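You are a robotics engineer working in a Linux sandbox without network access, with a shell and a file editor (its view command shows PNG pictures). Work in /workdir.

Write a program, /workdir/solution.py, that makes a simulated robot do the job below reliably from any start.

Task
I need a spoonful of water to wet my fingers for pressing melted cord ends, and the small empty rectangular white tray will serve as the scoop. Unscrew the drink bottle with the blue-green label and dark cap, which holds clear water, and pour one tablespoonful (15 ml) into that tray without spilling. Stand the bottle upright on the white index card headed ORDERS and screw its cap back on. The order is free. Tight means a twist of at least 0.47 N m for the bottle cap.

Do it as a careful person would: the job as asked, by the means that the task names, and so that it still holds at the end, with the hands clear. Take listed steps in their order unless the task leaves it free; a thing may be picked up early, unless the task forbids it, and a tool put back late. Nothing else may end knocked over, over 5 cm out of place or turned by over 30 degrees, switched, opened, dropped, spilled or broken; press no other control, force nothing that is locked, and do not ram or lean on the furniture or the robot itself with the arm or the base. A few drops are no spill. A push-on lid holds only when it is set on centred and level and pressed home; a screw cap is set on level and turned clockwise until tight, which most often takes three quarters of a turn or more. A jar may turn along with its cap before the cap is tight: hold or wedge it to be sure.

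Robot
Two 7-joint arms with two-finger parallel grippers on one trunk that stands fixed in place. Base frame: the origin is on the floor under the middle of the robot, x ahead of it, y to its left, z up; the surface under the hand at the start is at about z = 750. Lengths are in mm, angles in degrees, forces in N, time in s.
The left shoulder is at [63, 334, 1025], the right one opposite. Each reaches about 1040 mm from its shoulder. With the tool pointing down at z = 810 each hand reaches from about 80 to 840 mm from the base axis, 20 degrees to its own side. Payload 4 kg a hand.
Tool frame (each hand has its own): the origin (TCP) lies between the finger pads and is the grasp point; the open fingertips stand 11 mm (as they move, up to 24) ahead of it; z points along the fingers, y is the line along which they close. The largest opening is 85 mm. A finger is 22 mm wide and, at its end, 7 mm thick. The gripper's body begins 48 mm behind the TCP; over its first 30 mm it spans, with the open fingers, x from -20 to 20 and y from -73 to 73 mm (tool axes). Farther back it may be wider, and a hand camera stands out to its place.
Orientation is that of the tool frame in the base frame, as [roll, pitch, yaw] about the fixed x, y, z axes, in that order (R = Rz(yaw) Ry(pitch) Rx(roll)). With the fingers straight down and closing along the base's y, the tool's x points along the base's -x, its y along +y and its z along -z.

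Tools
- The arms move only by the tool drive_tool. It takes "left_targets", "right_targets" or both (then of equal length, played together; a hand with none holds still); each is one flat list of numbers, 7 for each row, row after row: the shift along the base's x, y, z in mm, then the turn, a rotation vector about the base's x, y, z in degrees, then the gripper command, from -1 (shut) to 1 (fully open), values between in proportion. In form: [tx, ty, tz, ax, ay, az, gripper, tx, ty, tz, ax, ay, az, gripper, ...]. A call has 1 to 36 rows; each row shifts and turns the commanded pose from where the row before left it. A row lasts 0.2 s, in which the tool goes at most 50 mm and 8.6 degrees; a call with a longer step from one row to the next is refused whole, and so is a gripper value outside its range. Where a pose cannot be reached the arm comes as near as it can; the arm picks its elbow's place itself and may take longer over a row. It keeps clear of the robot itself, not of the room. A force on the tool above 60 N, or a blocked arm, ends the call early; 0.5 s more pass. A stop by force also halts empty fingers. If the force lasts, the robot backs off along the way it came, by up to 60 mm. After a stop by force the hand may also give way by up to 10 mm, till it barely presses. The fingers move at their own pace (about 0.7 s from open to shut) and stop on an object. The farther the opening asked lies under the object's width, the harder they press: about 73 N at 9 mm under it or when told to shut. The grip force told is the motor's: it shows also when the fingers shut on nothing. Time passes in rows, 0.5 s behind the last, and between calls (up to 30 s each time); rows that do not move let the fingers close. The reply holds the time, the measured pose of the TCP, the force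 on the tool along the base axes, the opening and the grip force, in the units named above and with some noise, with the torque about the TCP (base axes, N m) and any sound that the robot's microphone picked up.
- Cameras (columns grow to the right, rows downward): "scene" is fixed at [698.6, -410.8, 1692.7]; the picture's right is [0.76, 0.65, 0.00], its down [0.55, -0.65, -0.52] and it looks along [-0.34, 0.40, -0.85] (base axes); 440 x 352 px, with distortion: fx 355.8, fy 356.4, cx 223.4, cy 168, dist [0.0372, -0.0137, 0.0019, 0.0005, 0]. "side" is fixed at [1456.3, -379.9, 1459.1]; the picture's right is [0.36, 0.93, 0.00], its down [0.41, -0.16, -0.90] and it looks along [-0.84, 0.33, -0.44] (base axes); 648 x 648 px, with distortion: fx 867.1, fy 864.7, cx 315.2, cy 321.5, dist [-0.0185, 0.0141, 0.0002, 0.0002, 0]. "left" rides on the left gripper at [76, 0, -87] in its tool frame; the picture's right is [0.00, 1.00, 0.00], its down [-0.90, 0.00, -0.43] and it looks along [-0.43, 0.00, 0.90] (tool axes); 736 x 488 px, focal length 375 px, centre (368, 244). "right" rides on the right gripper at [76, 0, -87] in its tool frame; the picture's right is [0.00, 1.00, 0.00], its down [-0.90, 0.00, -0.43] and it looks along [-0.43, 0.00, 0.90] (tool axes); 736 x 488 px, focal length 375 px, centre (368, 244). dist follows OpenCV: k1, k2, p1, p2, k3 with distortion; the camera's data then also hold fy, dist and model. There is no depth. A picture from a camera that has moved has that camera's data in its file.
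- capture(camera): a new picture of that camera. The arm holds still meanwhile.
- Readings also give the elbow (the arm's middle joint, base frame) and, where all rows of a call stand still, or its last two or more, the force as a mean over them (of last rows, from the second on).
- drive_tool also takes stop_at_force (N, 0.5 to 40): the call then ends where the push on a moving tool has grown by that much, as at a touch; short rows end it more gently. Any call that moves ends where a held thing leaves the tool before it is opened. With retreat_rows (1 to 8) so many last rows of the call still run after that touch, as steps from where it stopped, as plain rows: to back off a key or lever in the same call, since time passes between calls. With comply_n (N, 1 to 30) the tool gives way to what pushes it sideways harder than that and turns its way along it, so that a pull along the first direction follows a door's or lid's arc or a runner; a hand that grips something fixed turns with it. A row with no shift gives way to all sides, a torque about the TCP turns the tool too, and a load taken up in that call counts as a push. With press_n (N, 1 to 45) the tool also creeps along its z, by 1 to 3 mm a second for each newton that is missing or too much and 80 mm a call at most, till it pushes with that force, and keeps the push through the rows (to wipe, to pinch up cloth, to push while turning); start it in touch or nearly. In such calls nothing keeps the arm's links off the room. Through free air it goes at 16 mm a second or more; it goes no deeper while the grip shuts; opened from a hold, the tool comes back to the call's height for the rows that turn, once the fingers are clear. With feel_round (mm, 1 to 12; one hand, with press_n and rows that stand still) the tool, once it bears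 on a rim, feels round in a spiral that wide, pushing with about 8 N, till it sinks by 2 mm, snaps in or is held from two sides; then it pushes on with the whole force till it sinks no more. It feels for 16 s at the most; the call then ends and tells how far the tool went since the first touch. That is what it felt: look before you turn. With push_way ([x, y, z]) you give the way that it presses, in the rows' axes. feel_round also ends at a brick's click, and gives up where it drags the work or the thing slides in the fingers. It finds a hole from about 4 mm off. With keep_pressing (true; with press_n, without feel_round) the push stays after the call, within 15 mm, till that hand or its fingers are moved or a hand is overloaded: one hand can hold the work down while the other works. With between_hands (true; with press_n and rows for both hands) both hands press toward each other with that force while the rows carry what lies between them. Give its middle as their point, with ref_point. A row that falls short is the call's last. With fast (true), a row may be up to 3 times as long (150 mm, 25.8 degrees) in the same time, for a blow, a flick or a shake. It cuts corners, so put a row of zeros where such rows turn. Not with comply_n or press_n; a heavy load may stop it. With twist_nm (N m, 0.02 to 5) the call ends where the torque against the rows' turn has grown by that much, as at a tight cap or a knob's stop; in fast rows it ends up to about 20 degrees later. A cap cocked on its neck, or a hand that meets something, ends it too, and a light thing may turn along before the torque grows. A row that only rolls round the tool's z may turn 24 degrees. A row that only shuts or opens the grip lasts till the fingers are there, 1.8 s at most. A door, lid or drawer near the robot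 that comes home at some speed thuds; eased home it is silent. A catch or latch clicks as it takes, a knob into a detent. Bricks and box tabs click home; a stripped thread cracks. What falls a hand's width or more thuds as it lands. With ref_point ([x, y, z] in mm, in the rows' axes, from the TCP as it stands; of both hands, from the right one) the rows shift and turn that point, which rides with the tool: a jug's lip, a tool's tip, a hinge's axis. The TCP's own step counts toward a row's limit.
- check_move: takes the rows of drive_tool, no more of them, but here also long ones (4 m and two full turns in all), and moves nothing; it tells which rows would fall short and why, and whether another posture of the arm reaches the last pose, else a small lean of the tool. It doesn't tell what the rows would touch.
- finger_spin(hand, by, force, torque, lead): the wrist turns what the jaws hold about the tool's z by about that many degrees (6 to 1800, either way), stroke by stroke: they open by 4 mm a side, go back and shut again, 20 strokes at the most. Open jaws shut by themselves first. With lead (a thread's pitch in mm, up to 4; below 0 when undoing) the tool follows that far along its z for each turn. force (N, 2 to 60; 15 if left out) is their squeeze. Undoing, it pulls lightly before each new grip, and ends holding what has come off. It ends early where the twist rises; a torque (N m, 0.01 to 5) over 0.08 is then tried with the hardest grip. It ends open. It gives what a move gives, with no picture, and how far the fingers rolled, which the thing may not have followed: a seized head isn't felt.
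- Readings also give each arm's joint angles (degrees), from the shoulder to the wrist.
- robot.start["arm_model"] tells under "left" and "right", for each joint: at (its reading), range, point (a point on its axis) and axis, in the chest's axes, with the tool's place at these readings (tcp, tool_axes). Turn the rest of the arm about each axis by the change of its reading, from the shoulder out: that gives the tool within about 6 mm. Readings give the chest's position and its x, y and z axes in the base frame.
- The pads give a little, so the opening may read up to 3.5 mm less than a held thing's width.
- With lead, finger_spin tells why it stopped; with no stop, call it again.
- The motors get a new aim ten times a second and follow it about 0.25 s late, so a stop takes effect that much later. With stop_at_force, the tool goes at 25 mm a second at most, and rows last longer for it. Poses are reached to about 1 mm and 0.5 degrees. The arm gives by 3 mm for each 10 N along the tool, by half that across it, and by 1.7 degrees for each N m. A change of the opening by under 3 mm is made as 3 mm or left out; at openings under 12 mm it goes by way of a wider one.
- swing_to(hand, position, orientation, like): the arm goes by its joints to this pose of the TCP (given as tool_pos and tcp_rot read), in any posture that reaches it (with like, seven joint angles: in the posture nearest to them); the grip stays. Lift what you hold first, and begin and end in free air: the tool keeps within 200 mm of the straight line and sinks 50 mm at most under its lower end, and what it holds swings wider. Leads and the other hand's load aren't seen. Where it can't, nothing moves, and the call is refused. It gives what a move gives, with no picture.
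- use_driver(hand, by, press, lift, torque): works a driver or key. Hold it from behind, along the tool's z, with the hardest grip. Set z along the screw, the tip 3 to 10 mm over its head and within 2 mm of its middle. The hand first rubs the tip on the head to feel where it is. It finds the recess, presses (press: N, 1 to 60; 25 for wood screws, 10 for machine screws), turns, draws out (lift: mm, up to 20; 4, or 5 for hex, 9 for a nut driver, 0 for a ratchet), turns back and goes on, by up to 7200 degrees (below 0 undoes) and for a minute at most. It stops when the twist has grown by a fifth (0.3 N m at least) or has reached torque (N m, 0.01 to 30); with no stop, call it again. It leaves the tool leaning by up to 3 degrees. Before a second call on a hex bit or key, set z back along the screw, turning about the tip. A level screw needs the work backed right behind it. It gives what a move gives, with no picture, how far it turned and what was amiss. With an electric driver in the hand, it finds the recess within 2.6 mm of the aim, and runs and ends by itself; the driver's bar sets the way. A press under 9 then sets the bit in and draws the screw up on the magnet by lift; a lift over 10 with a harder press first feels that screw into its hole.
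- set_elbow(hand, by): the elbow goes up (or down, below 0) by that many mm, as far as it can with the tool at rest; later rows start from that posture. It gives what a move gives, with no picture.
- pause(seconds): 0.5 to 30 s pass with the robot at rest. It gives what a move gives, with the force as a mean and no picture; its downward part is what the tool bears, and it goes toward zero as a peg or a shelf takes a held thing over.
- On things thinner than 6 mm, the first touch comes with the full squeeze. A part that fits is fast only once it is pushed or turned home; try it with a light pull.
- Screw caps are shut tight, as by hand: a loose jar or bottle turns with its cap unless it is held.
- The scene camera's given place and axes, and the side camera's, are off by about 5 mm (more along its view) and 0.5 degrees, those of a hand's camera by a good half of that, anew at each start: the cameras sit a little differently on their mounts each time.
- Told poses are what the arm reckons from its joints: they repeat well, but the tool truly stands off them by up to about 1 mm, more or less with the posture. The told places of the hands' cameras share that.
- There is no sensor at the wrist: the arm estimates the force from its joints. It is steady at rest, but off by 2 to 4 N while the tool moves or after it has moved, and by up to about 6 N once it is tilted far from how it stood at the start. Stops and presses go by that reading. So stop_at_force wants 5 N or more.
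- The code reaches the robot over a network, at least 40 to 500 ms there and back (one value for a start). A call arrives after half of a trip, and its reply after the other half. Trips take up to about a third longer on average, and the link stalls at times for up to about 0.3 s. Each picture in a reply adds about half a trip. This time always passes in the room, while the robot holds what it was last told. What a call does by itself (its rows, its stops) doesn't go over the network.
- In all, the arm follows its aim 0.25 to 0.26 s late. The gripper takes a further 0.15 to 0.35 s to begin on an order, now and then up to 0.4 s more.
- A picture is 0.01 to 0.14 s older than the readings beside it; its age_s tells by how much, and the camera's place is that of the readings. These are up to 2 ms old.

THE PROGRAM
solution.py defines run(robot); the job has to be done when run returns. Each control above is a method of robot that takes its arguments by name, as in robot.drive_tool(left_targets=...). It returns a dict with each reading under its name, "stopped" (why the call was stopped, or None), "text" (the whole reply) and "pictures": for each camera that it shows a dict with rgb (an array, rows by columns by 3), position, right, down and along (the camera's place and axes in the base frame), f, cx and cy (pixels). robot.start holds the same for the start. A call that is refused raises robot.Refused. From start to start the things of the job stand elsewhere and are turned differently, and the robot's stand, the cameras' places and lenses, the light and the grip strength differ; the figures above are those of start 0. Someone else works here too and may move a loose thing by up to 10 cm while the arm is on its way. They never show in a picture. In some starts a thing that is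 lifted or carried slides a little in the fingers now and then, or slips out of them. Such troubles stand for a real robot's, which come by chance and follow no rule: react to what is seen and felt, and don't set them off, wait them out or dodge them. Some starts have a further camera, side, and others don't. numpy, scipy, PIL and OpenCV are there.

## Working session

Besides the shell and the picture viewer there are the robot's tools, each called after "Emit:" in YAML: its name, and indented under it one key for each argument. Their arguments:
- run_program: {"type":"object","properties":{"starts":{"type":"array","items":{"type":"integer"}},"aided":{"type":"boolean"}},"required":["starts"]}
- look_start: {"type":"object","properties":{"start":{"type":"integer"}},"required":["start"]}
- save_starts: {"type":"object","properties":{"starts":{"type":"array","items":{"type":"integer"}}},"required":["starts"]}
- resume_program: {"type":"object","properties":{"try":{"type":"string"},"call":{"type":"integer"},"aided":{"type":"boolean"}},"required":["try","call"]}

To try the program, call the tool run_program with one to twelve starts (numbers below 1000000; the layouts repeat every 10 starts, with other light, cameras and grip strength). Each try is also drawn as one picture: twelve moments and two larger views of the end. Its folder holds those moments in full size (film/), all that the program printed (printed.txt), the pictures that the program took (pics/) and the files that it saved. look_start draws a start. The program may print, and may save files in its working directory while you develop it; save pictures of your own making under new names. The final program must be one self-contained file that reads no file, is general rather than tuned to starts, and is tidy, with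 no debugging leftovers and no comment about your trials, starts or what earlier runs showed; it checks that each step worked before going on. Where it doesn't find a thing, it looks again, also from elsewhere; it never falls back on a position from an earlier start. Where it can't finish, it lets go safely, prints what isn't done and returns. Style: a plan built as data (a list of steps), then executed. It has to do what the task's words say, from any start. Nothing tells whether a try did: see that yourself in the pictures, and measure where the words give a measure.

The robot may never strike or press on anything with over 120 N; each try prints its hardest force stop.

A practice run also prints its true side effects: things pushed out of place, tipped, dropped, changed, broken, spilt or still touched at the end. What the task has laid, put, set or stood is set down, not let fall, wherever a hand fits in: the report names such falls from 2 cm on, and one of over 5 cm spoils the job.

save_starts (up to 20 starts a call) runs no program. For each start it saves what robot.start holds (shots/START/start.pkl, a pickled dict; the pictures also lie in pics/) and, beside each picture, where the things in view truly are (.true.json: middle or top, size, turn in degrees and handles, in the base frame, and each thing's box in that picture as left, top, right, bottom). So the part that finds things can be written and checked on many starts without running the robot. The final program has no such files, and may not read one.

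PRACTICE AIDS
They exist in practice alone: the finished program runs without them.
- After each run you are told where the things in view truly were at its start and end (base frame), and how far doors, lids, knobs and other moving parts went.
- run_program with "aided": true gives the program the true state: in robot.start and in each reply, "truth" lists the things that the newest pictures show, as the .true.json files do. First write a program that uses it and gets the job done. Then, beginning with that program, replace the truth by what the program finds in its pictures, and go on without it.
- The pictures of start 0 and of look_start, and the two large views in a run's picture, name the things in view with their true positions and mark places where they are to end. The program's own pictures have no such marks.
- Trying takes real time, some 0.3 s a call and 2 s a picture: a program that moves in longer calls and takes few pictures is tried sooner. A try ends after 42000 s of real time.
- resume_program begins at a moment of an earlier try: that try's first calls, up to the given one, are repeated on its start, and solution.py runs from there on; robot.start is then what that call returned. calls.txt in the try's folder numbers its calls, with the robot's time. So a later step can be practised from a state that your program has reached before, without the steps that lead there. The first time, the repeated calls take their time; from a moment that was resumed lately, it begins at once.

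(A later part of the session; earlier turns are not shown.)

View /workdir/tmp/m.png

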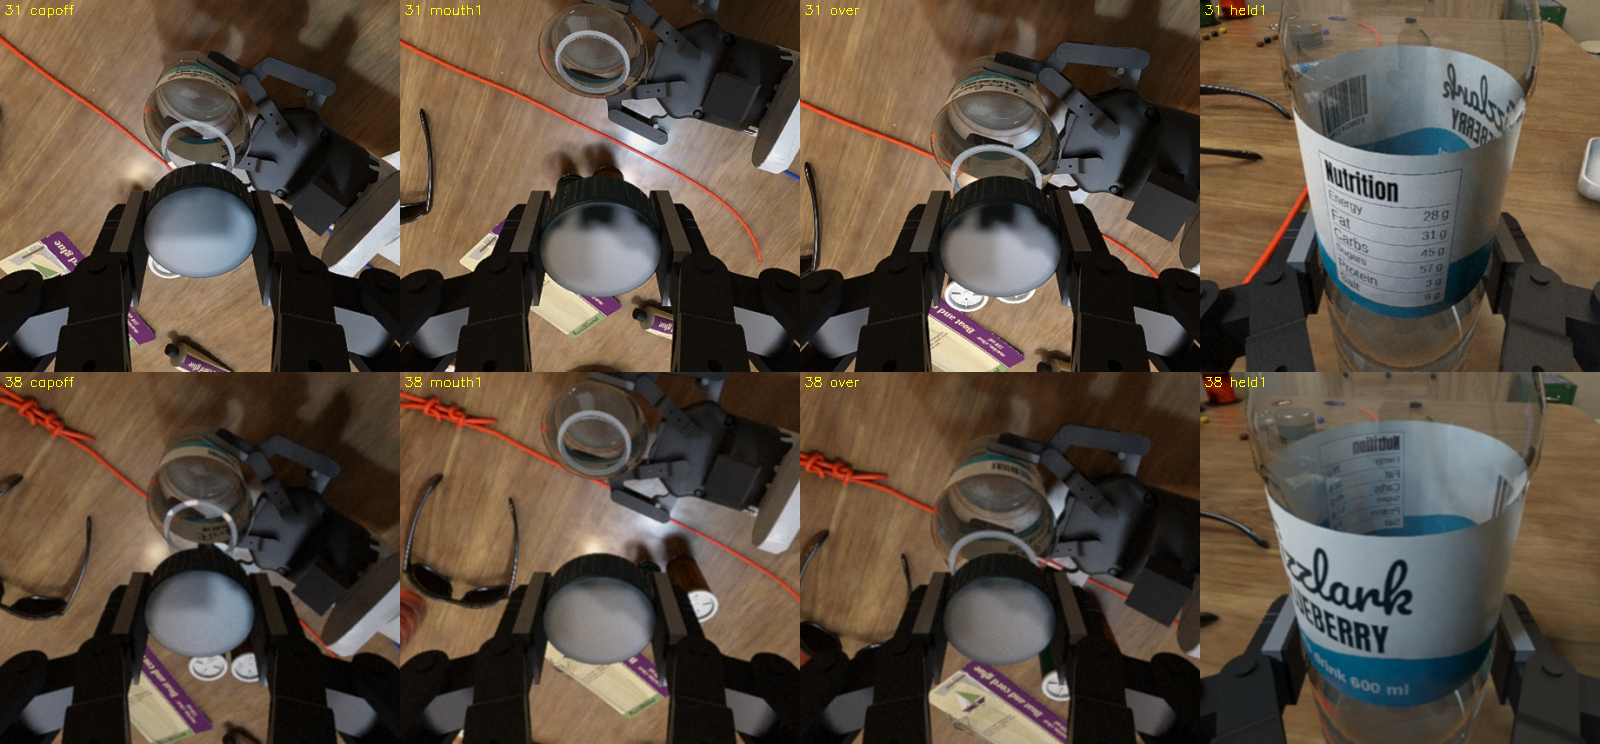

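View /workdir/tmp/a.png

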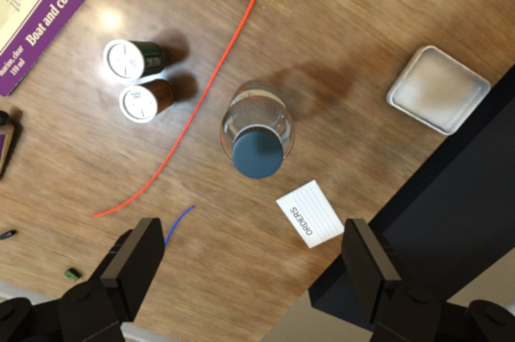

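```bash
cd /workdir && ls src dev tmp runs && wc -l src/* dev/*.py
```

```text
dev:
c.py
crop.py
e1.py
e2.py
e3.py
e4.py
job_cal.py
kin.py
logger.py
mont.py
showlog.py
tp.py
tp2.py
tplan.py
xlib.py

runs:
002_start0
003_start0
004_start0
005_start0
006_start21
006_start22
006_start23
006_start24
006_start26
006_start27
007_start31
007_start36
007_start38

src:
10_head.py
20_see.py
30_arm.py
40_hands.py

tmp:
a.png
job_dry.py
m.png
m2.png
   74 src/10_head.py
  279 src/20_see.py
  189 src/30_arm.py
  117 src/40_hands.py
    9 dev/c.py
   10 dev/crop.py
   25 dev/e1.py
   21 dev/e2.py
   37 dev/e3.py
   14 dev/e4.py
  130 dev/job_cal.py
   56 dev/kin.py
   29 dev/logger.py
   16 dev/mont.py
    9 dev/showlog.py
   18 dev/tp.py
   23 dev/tp2.py
   22 dev/tplan.py
   52 dev/xlib.py
 1130 total
```

```bash
cd /workdir && cat src/10_head.py src/20_see.py
```

```text
"""Pour a tablespoonful of water from the teal-labelled bottle into the white tray, screw the cap
back on and stand the bottle on the ORDERS card.

The left hand holds the bottle and pours in short sips. The right hand takes the cap off, keeps it,
and measures the puddle in the tray with its camera. Lengths are in mm and angles in degrees.
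"""
import cv2
import numpy as np
from scipy import ndimage, optimize
from scipy.spatial.transform import Rotation

TABLE = 750.0
UP = np.array([0.0, 0.0, 1.0])
CAMERA_IN_TOOL = np.array([76.0, 0.0, -87.0])

BOTTLE_HEIGHT, BOTTLE_RADIUS, MOUTH_RADIUS = 204.0, 37.0, 17.0
LABEL_FOOT, LABEL_TOP, LABEL_RADIUS = 92.0, 140.0, 36.5
CAP_FOOT, CAP_TOP, CAP_RADIUS = 192.0, 207.0, 20.5
TRAY_SIZE, TRAY_HEIGHT, TRAY_CORNER = (120.0, 85.0), 18.0, 12.0
CARD_SIZE = (127.0, 76.0)


class Failed(Exception):
    """A step could not be done."""


# ---------------------------------------------------------------- geometry

def heading(azimuth):
    return np.array([np.cos(np.radians(azimuth)), np.sin(np.radians(azimuth)), 0.0])


def azimuth_of(vector):
    return np.degrees(np.arctan2(vector[1], vector[0]))


def turn(rotation_vector):
    return cv2.Rodrigues(np.radians(np.asarray(rotation_vector, float)))[0]


def turn_between(start, end):
    return Rotation.from_matrix(end @ start.T).as_rotvec(degrees=True)


def tool_axes(azimuth, pitch):
    """Fingers pointing along azimuth, pitched down; at pitch 90 the camera lies toward azimuth."""
    z = heading(azimuth) * np.cos(np.radians(pitch)) - UP * np.sin(np.radians(pitch))
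    y = heading(azimuth - 90)
    return np.column_stack([np.cross(y, z), y, z])


def at_height(xy, height):
    return np.array([xy[0], xy[1], TABLE + height])


def circle(radius, height, count=48):
    angle = np.linspace(0, 2 * np.pi, count, endpoint=False)
    return np.column_stack([radius * np.cos(angle), radius * np.sin(angle), np.full(count, height)])


def rounded_box(size, corner, height):
    points = []
    for k, (sx, sy) in enumerate(((1, 1), (-1, 1), (-1, -1), (1, -1))):
        middle = np.array([sx * (size[0] / 2 - corner), sy * (size[1] / 2 - corner), height])
        points += [middle + corner * heading(90 * k + a) for a in np.linspace(0, 90, 5)]
    return np.array(points)


def placed(points, place):
    """Points of a thing that stands on the table at place: x, y and perhaps a yaw."""
    yaw = place[2] if len(place) > 2 else 0.0
    return points @ turn(UP * yaw).T + at_height(place, 0)


# ---------------------------------------------------------------- seeing

CAP_SHAPE = circle(CAP_RADIUS - 0.3, CAP_TOP - 0.3)
TRAY_SHAPE = rounded_box(TRAY_SIZE, TRAY_CORNER, TRAY_HEIGHT)
TRAY_BODY = np.vstack([TRAY_SHAPE, rounded_box(np.subtract(TRAY_SIZE, 6), TRAY_CORNER, 0)])
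CARD_SHAPE = rounded_box(CARD_SIZE, 0.5, 1.0)


class View:
    """A picture of a hand camera, kept as log colours. error is the camera's mounting error:
    a shift and a rotation vector in its own axes."""

    def __init__(self, picture, error=np.zeros(6)):
        told = np.array([picture["right"], picture["down"], picture["along"]], float)
        self.told = np.array(picture["position"], float), Rotation.from_matrix(told).as_matrix()
        self.focal = picture["f"]
        self.centre = np.array([picture["cx"], picture["cy"]], float) - 0.5
        self.rgb = np.asarray(picture["rgb"], np.float32)
        self.log = np.log(cv2.GaussianBlur(self.rgb, (0, 0), 0.7) + 8)
        self.size = np.array(self.rgb.shape[1::-1])
        self.correct(error)

    def correct(self, error):
        self.origin = self.told[0] + error[:3] @ self.told[1]
        self.axes = turn(error[3:]) @ self.told[1]

    def on_plane(self, pixels, z):
        rays = np.concatenate([(pixels - self.centre) / self.focal, np.ones_like(pixels[..., :1])], -1) @ self.axes
        return self.origin + rays * (z - self.origin[2]) / rays[..., 2:]

    def unhidden(self, pixels):
        """In the picture and clear of the hand's own open fingers."""
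        across = abs(pixels[..., 0] - self.centre[0])
        fingers = (pixels[..., 1] > 285) & (across > 105) & (across < 185 + 1.6 * (pixels[..., 1] - 285))
        return self.shows(pixels) & ~fingers

    def project(self, points):
        local = (points - self.origin) @ self.axes.T
        return self.centre + self.focal * local[..., :2] / np.maximum(local[..., 2:], 1.0)

    def shows(self, pixels, margin=2):
        return np.all((pixels >= margin) & (pixels < self.size - margin), axis=-1)

    def sample(self, pixels, image=None):
        image = self.log if image is None else image
        grid = np.asarray(pixels, np.float32).reshape(len(pixels), -1, 2)
        values = cv2.remap(image, grid, None, cv2.INTER_LINEAR, borderMode=cv2.BORDER_REPLICATE)
        return values.reshape(np.shape(pixels)[:-1] + image.shape[2:])

    def outline(self, points, count=96):
        """Evenly spaced pixels round the silhouette of a convex thing, and outward normals."""
        hull = cv2.convexHull(self.project(points).astype(np.float32))[:, 0].astype(float)
        sides = np.roll(hull, -1, axis=0) - hull
        lengths = np.linalg.norm(sides, axis=1)
        ends = np.cumsum(lengths)
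        along = (np.arange(count) + 0.5) / count * ends[-1]
        k = np.searchsorted(ends, along)
        tangents = sides[k] / lengths[k, None]
        pixels = hull[k] + tangents * (along - ends[k] + lengths[k])[:, None]
        return pixels, np.column_stack([tangents[:, 1], -tangents[:, 0]])


def table_grid(low, high, step):
    xs, ys = np.arange(low[0], high[0], step), np.arange(low[1], high[1], step)
    return np.stack(np.meshgrid(xs, ys, [TABLE], indexing="ij"), axis=-1)[:, :, 0]


def grain_matches(first, second):
    """Pixels of two views that show the same spots of the table top."""
    step, half, search = 1.5, 18, 14
    grid = table_grid((220, -450), (720, 600), step)
    maps, seen = [], True
    for view in (first, second):
        pixels = view.project(grid)
        grey = view.sample(pixels).mean(axis=-1)
        maps.append(np.clip(grey - cv2.GaussianBlur(grey, (0, 0), 3), -0.12, 0.12))
        seen = seen & view.unhidden(pixels) & (np.linalg.norm(grid - view.origin, axis=-1) < 660)
    wide = half + search
    seen = ndimage.minimum_filter(seen, 2 * half + 1)
    here, there = [], []
    for i in range(wide, grid.shape[0] - wide, 24):
        for j in range(wide, grid.shape[1] - wide, 24):
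            if not seen[i, j]:
                continue
            fit = cv2.matchTemplate(maps[1][i - wide:i + wide + 1, j - wide:j + wide + 1],
                                    maps[0][i - half:i + half + 1, j - half:j + half + 1], cv2.TM_CCOEFF_NORMED)
            a, b = np.unravel_index(np.argmax(fit), fit.shape)
            rest = fit.copy()
            rest[max(a - 3, 0):a + 4, max(b - 3, 0):b + 4] = -1
            if min(a, b) == 0 or max(a, b) == 2 * search or fit[a, b] < max(0.3, rest.max() + 0.06):
                continue
            fine = [(v[0] - v[2]) / (2 * (v[0] - 2 * v[1] + v[2])) for v in (fit[a - 1:a + 2, b], fit[a, b - 1:b + 2])]
            here.append(grid[i, j])
            there.append(grid[i, j] + step * np.array([a - search + fine[0], b - search + fine[1], 0]))
    return first.project(np.reshape(here, (-1, 3))), second.project(np.reshape(there, (-1, 3)))


def mounting_errors(views):
    """Each hand camera's mounting error, such that all (hand, view) agree on the table's grain.
    The views are left corrected."""
    pairs = [(a, b, *grain_matches(a, b)) for k, (_, a) in enumerate(views) for _, b in views[:k]]
    spread = np.tile([3, 3, 3, 0.4, 0.4, 0.4], 2)

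    def apply(values):
        errors = {"left": values[:6], "right": values[6:]}
        for hand, view in views:
            view.correct(errors[hand])
        return errors

    def misses(values):
        apply(values)
        gaps = [(a.on_plane(p, TABLE) - b.on_plane(q, TABLE))[:, :2].ravel() for a, b, p, q in pairs]
        return np.concatenate(gaps + [0.5 * values / spread])

    values = np.zeros(12)
    for scale in (3.0, 0.7):
        values = optimize.least_squares(misses, values, loss="cauchy", f_scale=scale, x_scale=spread).x
    return apply(values)


def whiteness(log):
    return log[..., 2]


def blueness(log):
    return log[..., 2] - log[..., 0]


def tealness(log):
    return np.minimum(log[..., 1], log[..., 2]) - log[..., 0]


def fit_outline(view, shape, place, quality, reaches, step_needed):
    """Move place till the shape's silhouette lies on edges where quality falls outward.
    Returns the place and the share of the silhouette that has such an edge."""
    place = np.array(place, float)
    for reach in reaches:
        pixels, normals = view.outline(placed(shape, place))
        offsets = np.arange(-reach - 1.5, reach + 1.6, 0.5)
        profile = quality(view.sample(pixels[:, None] + normals[:, None] * offsets[:, None]))
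        steps = profile[:, :-6] - profile[:, 6:]
        offsets = offsets[3:-3]
        best = np.argmax(steps * (1 - 0.3 * (offsets / reach) ** 2), axis=1)
        height = steps[np.arange(len(best)), best]
        peak = np.clip(steps - 0.6 * height[:, None], 0, None) * (abs(offsets - offsets[best, None]) <= 2)
        gaps = (peak @ offsets) / (peak.sum(axis=1) + 1e-9)
        usable = (height > step_needed) & view.shows(pixels)
        if usable.sum() < 20:
            return place, 0.0
        extent = (view.project(placed(shape, place)) @ normals.T).max(axis=0)
        slopes = np.column_stack([(view.project(placed(shape, place + 0.2 * e)) @ normals.T).max(axis=0)
                                  - extent for e in np.eye(len(place))]) / 0.2
        if len(place) > 2:
            swung = placed(shape, place + [0, 0, 0.2])
            slopes[:, 2] = np.sum((view.outline(swung)[0] - pixels) * normals, axis=1) / 0.2
            slopes[:, 2] *= abs(slopes[:, 2]) < 4
        change = np.zeros(len(place))
        for scale in (reach, reach / 2, reach / 4, 0.7):
            weight = usable / np.sqrt(1 + ((gaps - slopes @ change) / scale) ** 2)
            change = np.linalg.lstsq(slopes * weight[:, None], gaps * weight, rcond=1e-3)[0]
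        place += change
    return place, float(np.mean(usable & (abs(gaps - slopes @ change) < 1.5)))


def print_share(view, place):
    """The share of a white thing's face that is covered with dark print."""
    face = table_grid((-46, -28), (47, 29), 1.0) - UP * TABLE
    bright = view.sample(view.project(placed(face, place))).mean(axis=-1)
    return float(np.mean(ndimage.grey_closing(bright, size=7) - bright > 0.16))


def fit_tray(view, guess):
    place, support = fit_outline(view, TRAY_BODY, guess, whiteness, (7, 5, 3, 3), 0.1)
    return place, support * (print_share(view, place) < 0.03)


def fit_card(view, guess):
    place, support = fit_outline(view, CARD_SHAPE, guess, whiteness, (7, 5, 3, 3), 0.1)
    return place, support * (print_share(view, place) > 0.03)


def fit_cap(view, guess):
    own = np.median(view.sample(view.project(placed(circle(13, CAP_TOP), guess))), axis=0)

    def likeness(log):
        return -np.tanh(np.linalg.norm(log - own, axis=-1) + 1.5 * abs(blueness(log - own)))

    return fit_outline(view, CAP_SHAPE, guess, likeness, (7, 5, 3, 3), 0.12)


def outline_votes(view, grid, ring, quality, yaws):
    """For each yaw, a map of how well edges in the view follow a level ring at each grid point."""
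    step = grid[1, 0, 0] - grid[0, 0, 0]
    pixels = view.project(grid + UP * ring[0, 2])
    slope = np.stack(np.gradient(cv2.GaussianBlur(quality(view.sample(pixels)), (0, 0), 1.0)))
    slope *= view.unhidden(pixels) / (np.linalg.norm(slope, axis=0) + 0.05)
    sides = np.roll(ring, -1, axis=0) - ring
    points = np.vstack([p + np.linspace(0, 1, int(np.linalg.norm(s)) + 1, endpoint=False)[:, None] * s
                        for p, s in zip(ring, sides)])
    inward = np.cross(UP, np.roll(points, -1, axis=0) - points) / np.linalg.norm(sides, axis=1).sum()
    half = int(np.linalg.norm(ring[:, :2], axis=1).max() / step) + 2
    votes = []
    for yaw in yaws:
        cells = np.rint(points @ turn(UP * yaw).T / step).astype(int) + half
        kernels = np.zeros((2 * half + 1, 2 * half + 1, 3), np.float32)
        np.add.at(kernels, (cells[:, 0], cells[:, 1]), inward @ turn(UP * yaw).T)
        votes.append(sum(cv2.filter2D(slope[k].astype(np.float32), -1, kernels[..., k].copy(),
                                      borderType=cv2.BORDER_CONSTANT) for k in (0, 1)))
    return np.array(votes)


def best_places(votes, grid, yaws, count):
    score = votes.max(axis=0)
    for _ in range(count):
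        i, j = np.unravel_index(np.argmax(score), score.shape)
        yield np.append(grid[i, j, :2], yaws[np.argmax(votes[:, i, j])])
        score[max(i - 10, 0):i + 11, max(j - 10, 0):j + 11] = -1


WORK_AREA = table_grid((160, -560), (780, 660), 2.0)


def find_flat(view, ring, fit):
    """The place of the tray or the card in a view, or None."""
    yaws = np.arange(0, 180, 5)
    votes = outline_votes(view, WORK_AREA, ring, whiteness, yaws)
    place, support = max((fit(view, guess) for guess in best_places(votes, WORK_AREA, yaws, 3)),
                         key=lambda found: found[1])
    return place if support > 0.68 else None


def find_tray(view):
    return find_flat(view, TRAY_SHAPE, fit_tray)


def find_card(view):
    return find_flat(view, CARD_SHAPE, fit_card)


def wood_colour(view):
    pixels = view.project(WORK_AREA[::4, ::4])
    return np.median(view.sample(pixels)[view.unhidden(pixels)], axis=0)


def find_bottle(view):
    """The place of an upright bottle with a blue cap over a teal label, or None."""
    wood = wood_colour(view)
    votes = outline_votes(view, WORK_AREA, CAP_SHAPE, blueness, [0])
    for guess in best_places(votes, WORK_AREA, [0], 3):
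        place, support = fit_cap(view, guess[:2])
        top = view.sample(view.project(placed(circle(13, CAP_TOP), place))) - wood
        band = np.vstack([circle(LABEL_RADIUS, LABEL_FOOT + k) for k in (3, 6)])
        label = view.sample(view.project(placed(band, place))) - wood
        if support > 0.6 and np.median(blueness(top)) > 0.4 and np.percentile(tealness(label), 85) > 0.36:
            return place
    return None


def find_clutter(views, bottle, flats):
    """Spots where something stands on the table: no view shows bare wood behind them, at 45 mm up.
    The bottle and the flat things, given as (shape, place), are left out."""
    grid = WORK_AREA[::3, ::3] + UP * 45
    odd, bare = np.zeros(grid.shape[:2]), np.zeros(grid.shape[:2])
    for view in views:
        known = np.zeros(view.rgb.shape[:2], np.uint8)
        body = np.vstack([circle(BOTTLE_RADIUS + 6, 0), circle(BOTTLE_RADIUS + 6, CAP_TOP)])
        for shape, place in flats + [(body, bottle)]:
            corners = np.clip(view.project(placed(shape * [1.1, 1.1, 1], place)), -3000, 3000)
            cv2.fillConvexPoly(known, cv2.convexHull(corners.astype(np.int32)), 1)
        pixels = view.project(grid)
        change = view.sample(pixels) - wood_colour(view)
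        strange = (change.mean(axis=-1) < -0.55) | (abs(blueness(change)) > 0.45) | (tealness(change) > 0.4)
        seen = view.unhidden(pixels) & (view.sample(pixels, known) == 0)
        odd += seen & strange
        bare += seen & ~strange
    solid = ndimage.binary_opening((odd >= 2) & (bare == 0), np.ones((3, 3)))
    return grid[solid][:, :2]
```

```bash
cd /workdir && cat src/30_arm.py src/40_hands.py
```

```text
# ---------------------------------------------------------------- arms and their paths

GRIP_HEIGHT, GRIP_PITCH, STAND_OFF, SWING_RISE = 80.0, 8.0, 130.0, 240.0
CARRY_HEIGHT, POUR_HEIGHT = 30.0, 24.0

# Balls round the hand and wrist, in tool axes: x, y, z, radius.
HAND_BALLS = np.array([[0, 44, 2, 13], [0, -44, 2, 13], [0, 56, -45, 18], [0, -56, -45, 18],
                       [0, 45, -85, 24], [0, -45, -85, 24], [0, 0, -100, 45], [-42, 0, -118, 24],
                       [78, 0, -92, 26], [62, 28, -165, 24], [62, -28, -165, 24],
                       [0, 0, -165, 48], [0, 0, -235, 46], [0, 0, -310, 58]], float)


class ArmModel:
    """The kinematics of one arm, from the description given at the start."""

    def __init__(self, told, chest):
        self.rest = np.array(told["at"])
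        self.axis = np.array(told["axis"]) / np.linalg.norm(told["axis"], axis=1)[:, None]
        self.point = np.array(told["point"]) + chest
        self.low, self.high = np.array(told["range"]).T
        self.tcp = np.array(told["tcp"]) + chest
        self.tool = Rotation.from_matrix(np.array(told["tool_axes"]).T).as_matrix()

    def forward(self, joints):
        axes, shift, points, directions = np.eye(3), np.zeros(3), [], []
        for axis, point, change in zip(self.axis, self.point, joints - self.rest):
            points.append(axes @ point + shift)
            directions.append(axes @ axis)
            axes = axes @ turn(axis * change)
            shift = points[-1] - axes @ point
        return axes @ self.tcp + shift, axes @ self.tool, np.array(points), np.array(directions)

    def solve(self, pose, joints, rounds=40):
        """Joint angles near the given ones that reach pose, or None."""
        joints = np.array(joints, float)
        for _ in range(rounds):
            position, axes, points, directions = self.forward(joints)
            miss = np.append((pose[0] - position) / 300, cv2.Rodrigues(pose[1] @ axes.T)[0])
            slopes = np.vstack([np.cross(directions, position - points).T / 300, directions.T])
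            inverse = slopes.T @ np.linalg.inv(slopes @ slopes.T + 1e-4 * np.eye(6))
            away = -0.25 * ((2 * joints - self.low - self.high) / (self.high - self.low)) ** 7
            change = inverse @ miss + away - inverse @ (slopes @ away)
            change /= max(1.0, abs(change).max() / 0.4)
            joints = np.clip(joints + np.degrees(change), self.low, self.high)
            if abs(change).max() < 0.01 and np.linalg.norm(miss) < 0.01:
                break
        return joints if np.linalg.norm(miss) < 0.01 else None

    def ease(self, joints):
        """How much room a posture leaves: degrees to the nearest stop, less for a low elbow."""
        elbow = self.forward(joints)[2][3]
        return min(np.min(joints - self.low), np.min(self.high - joints), (elbow[2] - TABLE - 200) / 4)

    def posture(self, pose):
        """The easiest elbow-up joint angles for pose, or None."""
        wrist = pose[0] - 310 * pose[1][:, 2] - self.point[1]
        facing = azimuth_of(wrist) * self.axis[0, 2]
        wrists = ((0, 70),) if pose[1][2, 2] < -0.7 else ((80, -50), (0, -50), (-80, -50))
        found = [self.solve(pose, [facing, 40, 0, 100, twist, bend, roll])
                 for twist, bend in wrists for roll in (0, -100, 100)]
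        return max((q for q in found if q is not None and q[1] > -20), key=self.ease, default=None)

    def track(self, poses, joints):
        """The least ease along a path, or -1 where it cannot be followed."""
        least = self.ease(joints)
        for pose in poses:
            joints = self.solve(pose, joints, 12)
            if joints is None:
                return -1.0
            least = min(least, self.ease(joints))
        return least


def hand_balls(pose):
    return np.column_stack([pose[0] + HAND_BALLS[:, :3] @ pose[1].T, HAND_BALLS[:, 3]])


def room_between(balls, others):
    gaps = np.linalg.norm(balls[:, None, :3] - others[:, :3], axis=-1) - balls[:, None, 3] - others[:, 3]
    return gaps.min()


def room_from_clutter(balls, clutter):
    """The least gap from balls to the table or to the clutter, taken as posts 95 mm high."""
    above = balls[:, 2] - TABLE
    across = np.linalg.norm(balls[:, None, :2] - clutter, axis=-1).min(axis=1, initial=1e3)
    return min(np.min(above - balls[:, 3]) + 20, np.min(np.hypot(across, np.maximum(above - 95, 0)) - balls[:, 3]))


def side_grip(bottle, azimuth, back=0.0, raised=0.0):
    return at_height(bottle, GRIP_HEIGHT + raised) - heading(azimuth) * back, tool_axes(azimuth, GRIP_PITCH)


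def from_above(place, height, azimuth):
    return at_height(place, height), tool_axes(azimuth, 90)


def smooth(count):
    return (1 - np.cos(np.linspace(0, np.pi, count + 1)[1:])) / 2


def blend(start, end, shares):
    spin = turn_between(start[1], end[1])
    return [(start[0] + (end[0] - start[0]) * s, turn(spin * s) @ start[1]) for s in shares]


def plan_grip(arm, bottle, clutter):
    """The azimuth from which the left hand takes the bottle, and its posture high above the stand-off."""
    options = []
    for azimuth in range(-110, -10, 10):
        poses = [side_grip(bottle, azimuth, back) for back in (STAND_OFF, STAND_OFF / 2, 0)]
        low = arm.posture(poses[0])
        joints = None if low is None else arm.solve(side_grip(bottle, azimuth, STAND_OFF, SWING_RISE), low)
        if joints is not None:
            room = min(room_from_clutter(hand_balls(pose), clutter) for pose in poses)
            score = min(arm.track(poses, joints), 22) + 2 * min(room, 25) - 0.1 * abs(azimuth + 75)
            options.append((score, azimuth, joints))
    if not options:
        raise Failed("the bottle is out of the left hand's reach")
    return max(options, key=lambda option: option[0])[1:]


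class Pour:
    """The poses of the hand that carries the bottle from where it stands and tips it over the tray.
    The mouth points along toward; the bottle is turned by spin about its own axis on the way."""

    def __init__(self, grip, foot, tray, toward, spin):
        self.grip, self.foot, self.toward, self.spin = grip, foot, toward, spin
        self.target = at_height(tray, 0) - 10 * heading(toward)

    def bottle(self, tilt, share=1.0):
        """The bottle's foot and turn at a tilt, with that share of the way to the tray behind it."""
        way, rad = heading(self.toward), np.radians(tilt)
        lean = turn(np.cross(UP, way) * tilt)
        low = CARRY_HEIGHT + (POUR_HEIGHT - CARRY_HEIGHT) * share
        foot = self.target - lean @ (BOTTLE_HEIGHT * UP + MOUTH_RADIUS * way)
        middle = (1 - share) * self.foot + share * (foot + GRIP_HEIGHT * lean[:, 2])
        foot = middle - GRIP_HEIGHT * lean[:, 2]
        foot[2] = TABLE + low + BOTTLE_RADIUS * np.sin(rad) - 150 * min(np.cos(rad), 0)
        return foot, lean @ turn(UP * self.spin * share)

    def pose(self, tilt, share=1.0):
        foot, lean = self.bottle(tilt, share)
        return foot + lean @ (self.grip[0] - self.foot), lean @ self.grip[1]

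    def approach(self, tilt, count):
        return [self.pose(tilt * s, min(1.0, s * 1.15)) for s in smooth(count)]

    def balls(self, tilt, share=1.0):
        foot, lean = self.bottle(tilt, share)
        body = [[*(foot + lean[:, 2] * h), r] for h, r in ((25, 40), (75, 38), (130, 38), (165, 30), (190, 22))]
        return np.vstack([hand_balls(self.pose(tilt, share)), body])


def watch_poses(tray, toward):
    """Poses from which the right hand's camera looks down into the tray from before the bottle's mouth."""
    for swerve in (0, -20, 20):
        for side in (90, -90):
            azimuth = toward + swerve + side
            camera = at_height(tray, 225) + 120 * heading(toward + swerve) + 50 * heading(azimuth)
            axes = tool_axes(azimuth, 90)
            yield camera - axes @ CAMERA_IN_TOOL, axes


def plan_pours(arms, joints, grip, foot, tray, clutter):
    """Ways to pour, the best first, each with the right hand's pose and posture for watching."""
    options = []
    for toward in range(-180, 1, 15):
        watches = [(pose, arms["right"].posture(pose)) for pose in watch_poses(tray, toward)
                   if abs(azimuth_of(pose[1][:, 0])) < 135]
        watches = [(pose, q) for pose, q in watches if q is not None]
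        for aside in (-45, -30, 0, 30, 45):
            spin = (toward + aside - azimuth_of(grip[1][:, 2]) + 180) % 360 - 180
            if abs(spin) > 80 or not watches:
                continue
            pour = Pour(grip, foot, tray, toward, spin)
            swept = np.vstack([pour.balls(92 * s, min(1.0, 1.15 * s)) for s in np.linspace(0, 1, 6)])
            room = room_from_clutter(swept, clutter)
            ease = arms["left"].track(pour.approach(93, 7), joints)
            for k, (watch, q) in enumerate(watches):
                apart = room_between(hand_balls(watch), swept)
                score = (min(ease, 30) + 2 * min(room, 30) + 0.5 * min(apart, 70) + 0.5 * min(arms["right"].ease(q), 30)
                         - 0.08 * abs(spin) - 0.1 * abs(abs(aside) - 35) - 0.5 * k)
                if ease > 3 and apart > 25:
                    options.append((score, pour, watch, q))
    options.sort(key=lambda option: -option[0])
    return [option[1:] for option in options]


# ---------------------------------------------------------------- driving the robot

HANDS = ("left", "right")
OPEN = 85.0
MOST_ROWS = 36


class Hands:
    """The robot's controls, in terms of poses: (position, axes) of a tool."""

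    def __init__(self, robot):
        self.robot = robot
        self.state = robot.start
        chest = np.array(robot.start["chest position"])
        self.arms = {hand: ArmModel(robot.start["arm_model"][hand], chest) for hand in HANDS}
        self.aim = {hand: self.pose(hand) for hand in HANDS}
        self.opening = {hand: OPEN for hand in HANDS}
        self.camera_error = {hand: np.zeros(6) for hand in HANDS}

    def call(self, name, **arguments):
        reply = getattr(self.robot, name)(**arguments)
        if "left_tool_pos" in reply:
            self.state = reply
        return reply

    def read(self, hand, name):
        return np.array(self.state[f"{hand}_{name}"], float)

    def pose(self, hand):
        return self.read(hand, "tool_pos"), Rotation.from_euler("xyz", self.read(hand, "tcp_rot"), True).as_matrix()

    def look(self, hand):
        return View(self.call("capture", camera=hand)["pictures"][hand], self.camera_error[hand])

    def rows(self, hand, poses):
        rows, last = [], self.aim[hand]
        for pose in poses:
            rows += [*(pose[0] - last[0]), *turn_between(last[1], pose[1]), 2 * self.opening[hand] / OPEN - 1]
            last = pose
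        return [float(value) for value in rows]

    def follow(self, hand, poses, **options):
        """Go through the poses, one in each row. Returns why the hand stopped early, or None."""
        for first in range(0, len(poses), MOST_ROWS):
            part = poses[first:first + MOST_ROWS]
            stopped = self.call("drive_tool", **{f"{hand}_targets": self.rows(hand, part)}, **options)["stopped"]
            here = self.pose(hand)
            astray = np.linalg.norm(here[0] - part[-1][0]) > 12 or np.linalg.norm(turn_between(here[1], part[-1][1])) > 5
            self.aim[hand] = here if stopped or astray or "press_n" in options else part[-1]
            if stopped or astray:
                return stopped or "it fell short"
        return None

    def can_follow(self, hand, poses):
        return "short" not in self.call("check_move", **{f"{hand}_targets": self.rows(hand, poses)})["text"]

    def line(self, hand, pose, speed):
        """Rows to pose at a peak speed in mm a row. A hand that points down turns the way its wrist allows."""
        start, spin = self.aim[hand], turn_between(self.aim[hand][1], pose[1])
        extra = 0.0
        if max(start[1][2, 2], pose[1][2, 2]) < -0.95:
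            arm = self.arms[hand]
            roll = self.read(hand, "joint angles")[6] - spin[2] * np.sign(arm.axis[6] @ arm.tool[:, 2])
            extra = -np.sign(spin[2]) * 360 if abs(roll) > 180 else 0.0
        effort = max(np.linalg.norm(pose[0] - start[0]) / speed, np.linalg.norm(spin + extra * UP) / min(8, speed / 4))
        shares = smooth(int(1.6 * effort) + 1)
        return [(p, turn(UP * extra * s) @ axes) for (p, axes), s in zip(blend(start, pose, shares), shares)]

    def go(self, hand, pose, speed=45.0, opening=None):
        if opening is not None:
            self.opening[hand] = opening
        stopped = self.follow(hand, self.line(hand, pose, speed) + [pose])
        if stopped:
            raise Failed(f"the {hand} hand did not get to {np.round(pose[0])}: {stopped}")

    def shift(self, hand, by, speed=45.0):
        self.go(hand, (self.aim[hand][0] + by, self.aim[hand][1]), speed)

    def trim(self, hand, pose):
        """Take out what is left between the hand and pose."""
        for _ in range(3):
            here, aim = self.pose(hand), self.aim[hand]
            miss, twist = pose[0] - here[0], turn_between(here[1], pose[1])
            if np.linalg.norm(miss) < 0.6 and np.linalg.norm(twist) < 0.35:
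                return
            self.follow(hand, blend(aim, (aim[0] + 0.8 * miss, turn(0.8 * twist) @ aim[1]), [0.5, 1, 1]))

    def lower(self, hand, by, force=6.0):
        """Sink by at most so much; tells whether something was met."""
        position, axes = self.aim[hand]
        steps = np.linspace(0, by, int(by / 1.5) + 2)[1:]
        return bool(self.follow(hand, [(position - UP * s, axes) for s in steps], stop_at_force=force))

    def grip(self, hand, opening):
        self.opening[hand] = opening
        self.follow(hand, [self.aim[hand]] * 4)

    def swing(self, hand, pose, joints=None):
        joints = self.arms[hand].posture(pose) if joints is None else joints
        target = dict(hand=hand, position=pose[0].tolist(),
                      orientation=Rotation.from_matrix(pose[1]).as_euler("xyz", True).tolist())
        for posture in ([] if joints is None else [dict(like=joints.tolist())]) + [{}]:
            try:
                stopped = self.call("swing_to", **target, **posture)["stopped"]
            except self.robot.Refused:
                continue
            self.aim[hand] = self.pose(hand)
            if not stopped:
                return self.go(hand, pose)
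        raise Failed(f"the {hand} arm found no way to {np.round(pose[0])}")

    def spin(self, hand, **arguments):
        reply = self.call("finger_spin", hand=hand, **arguments)
        self.aim[hand] = self.pose(hand)
        return reply["stopped"] or ""
```

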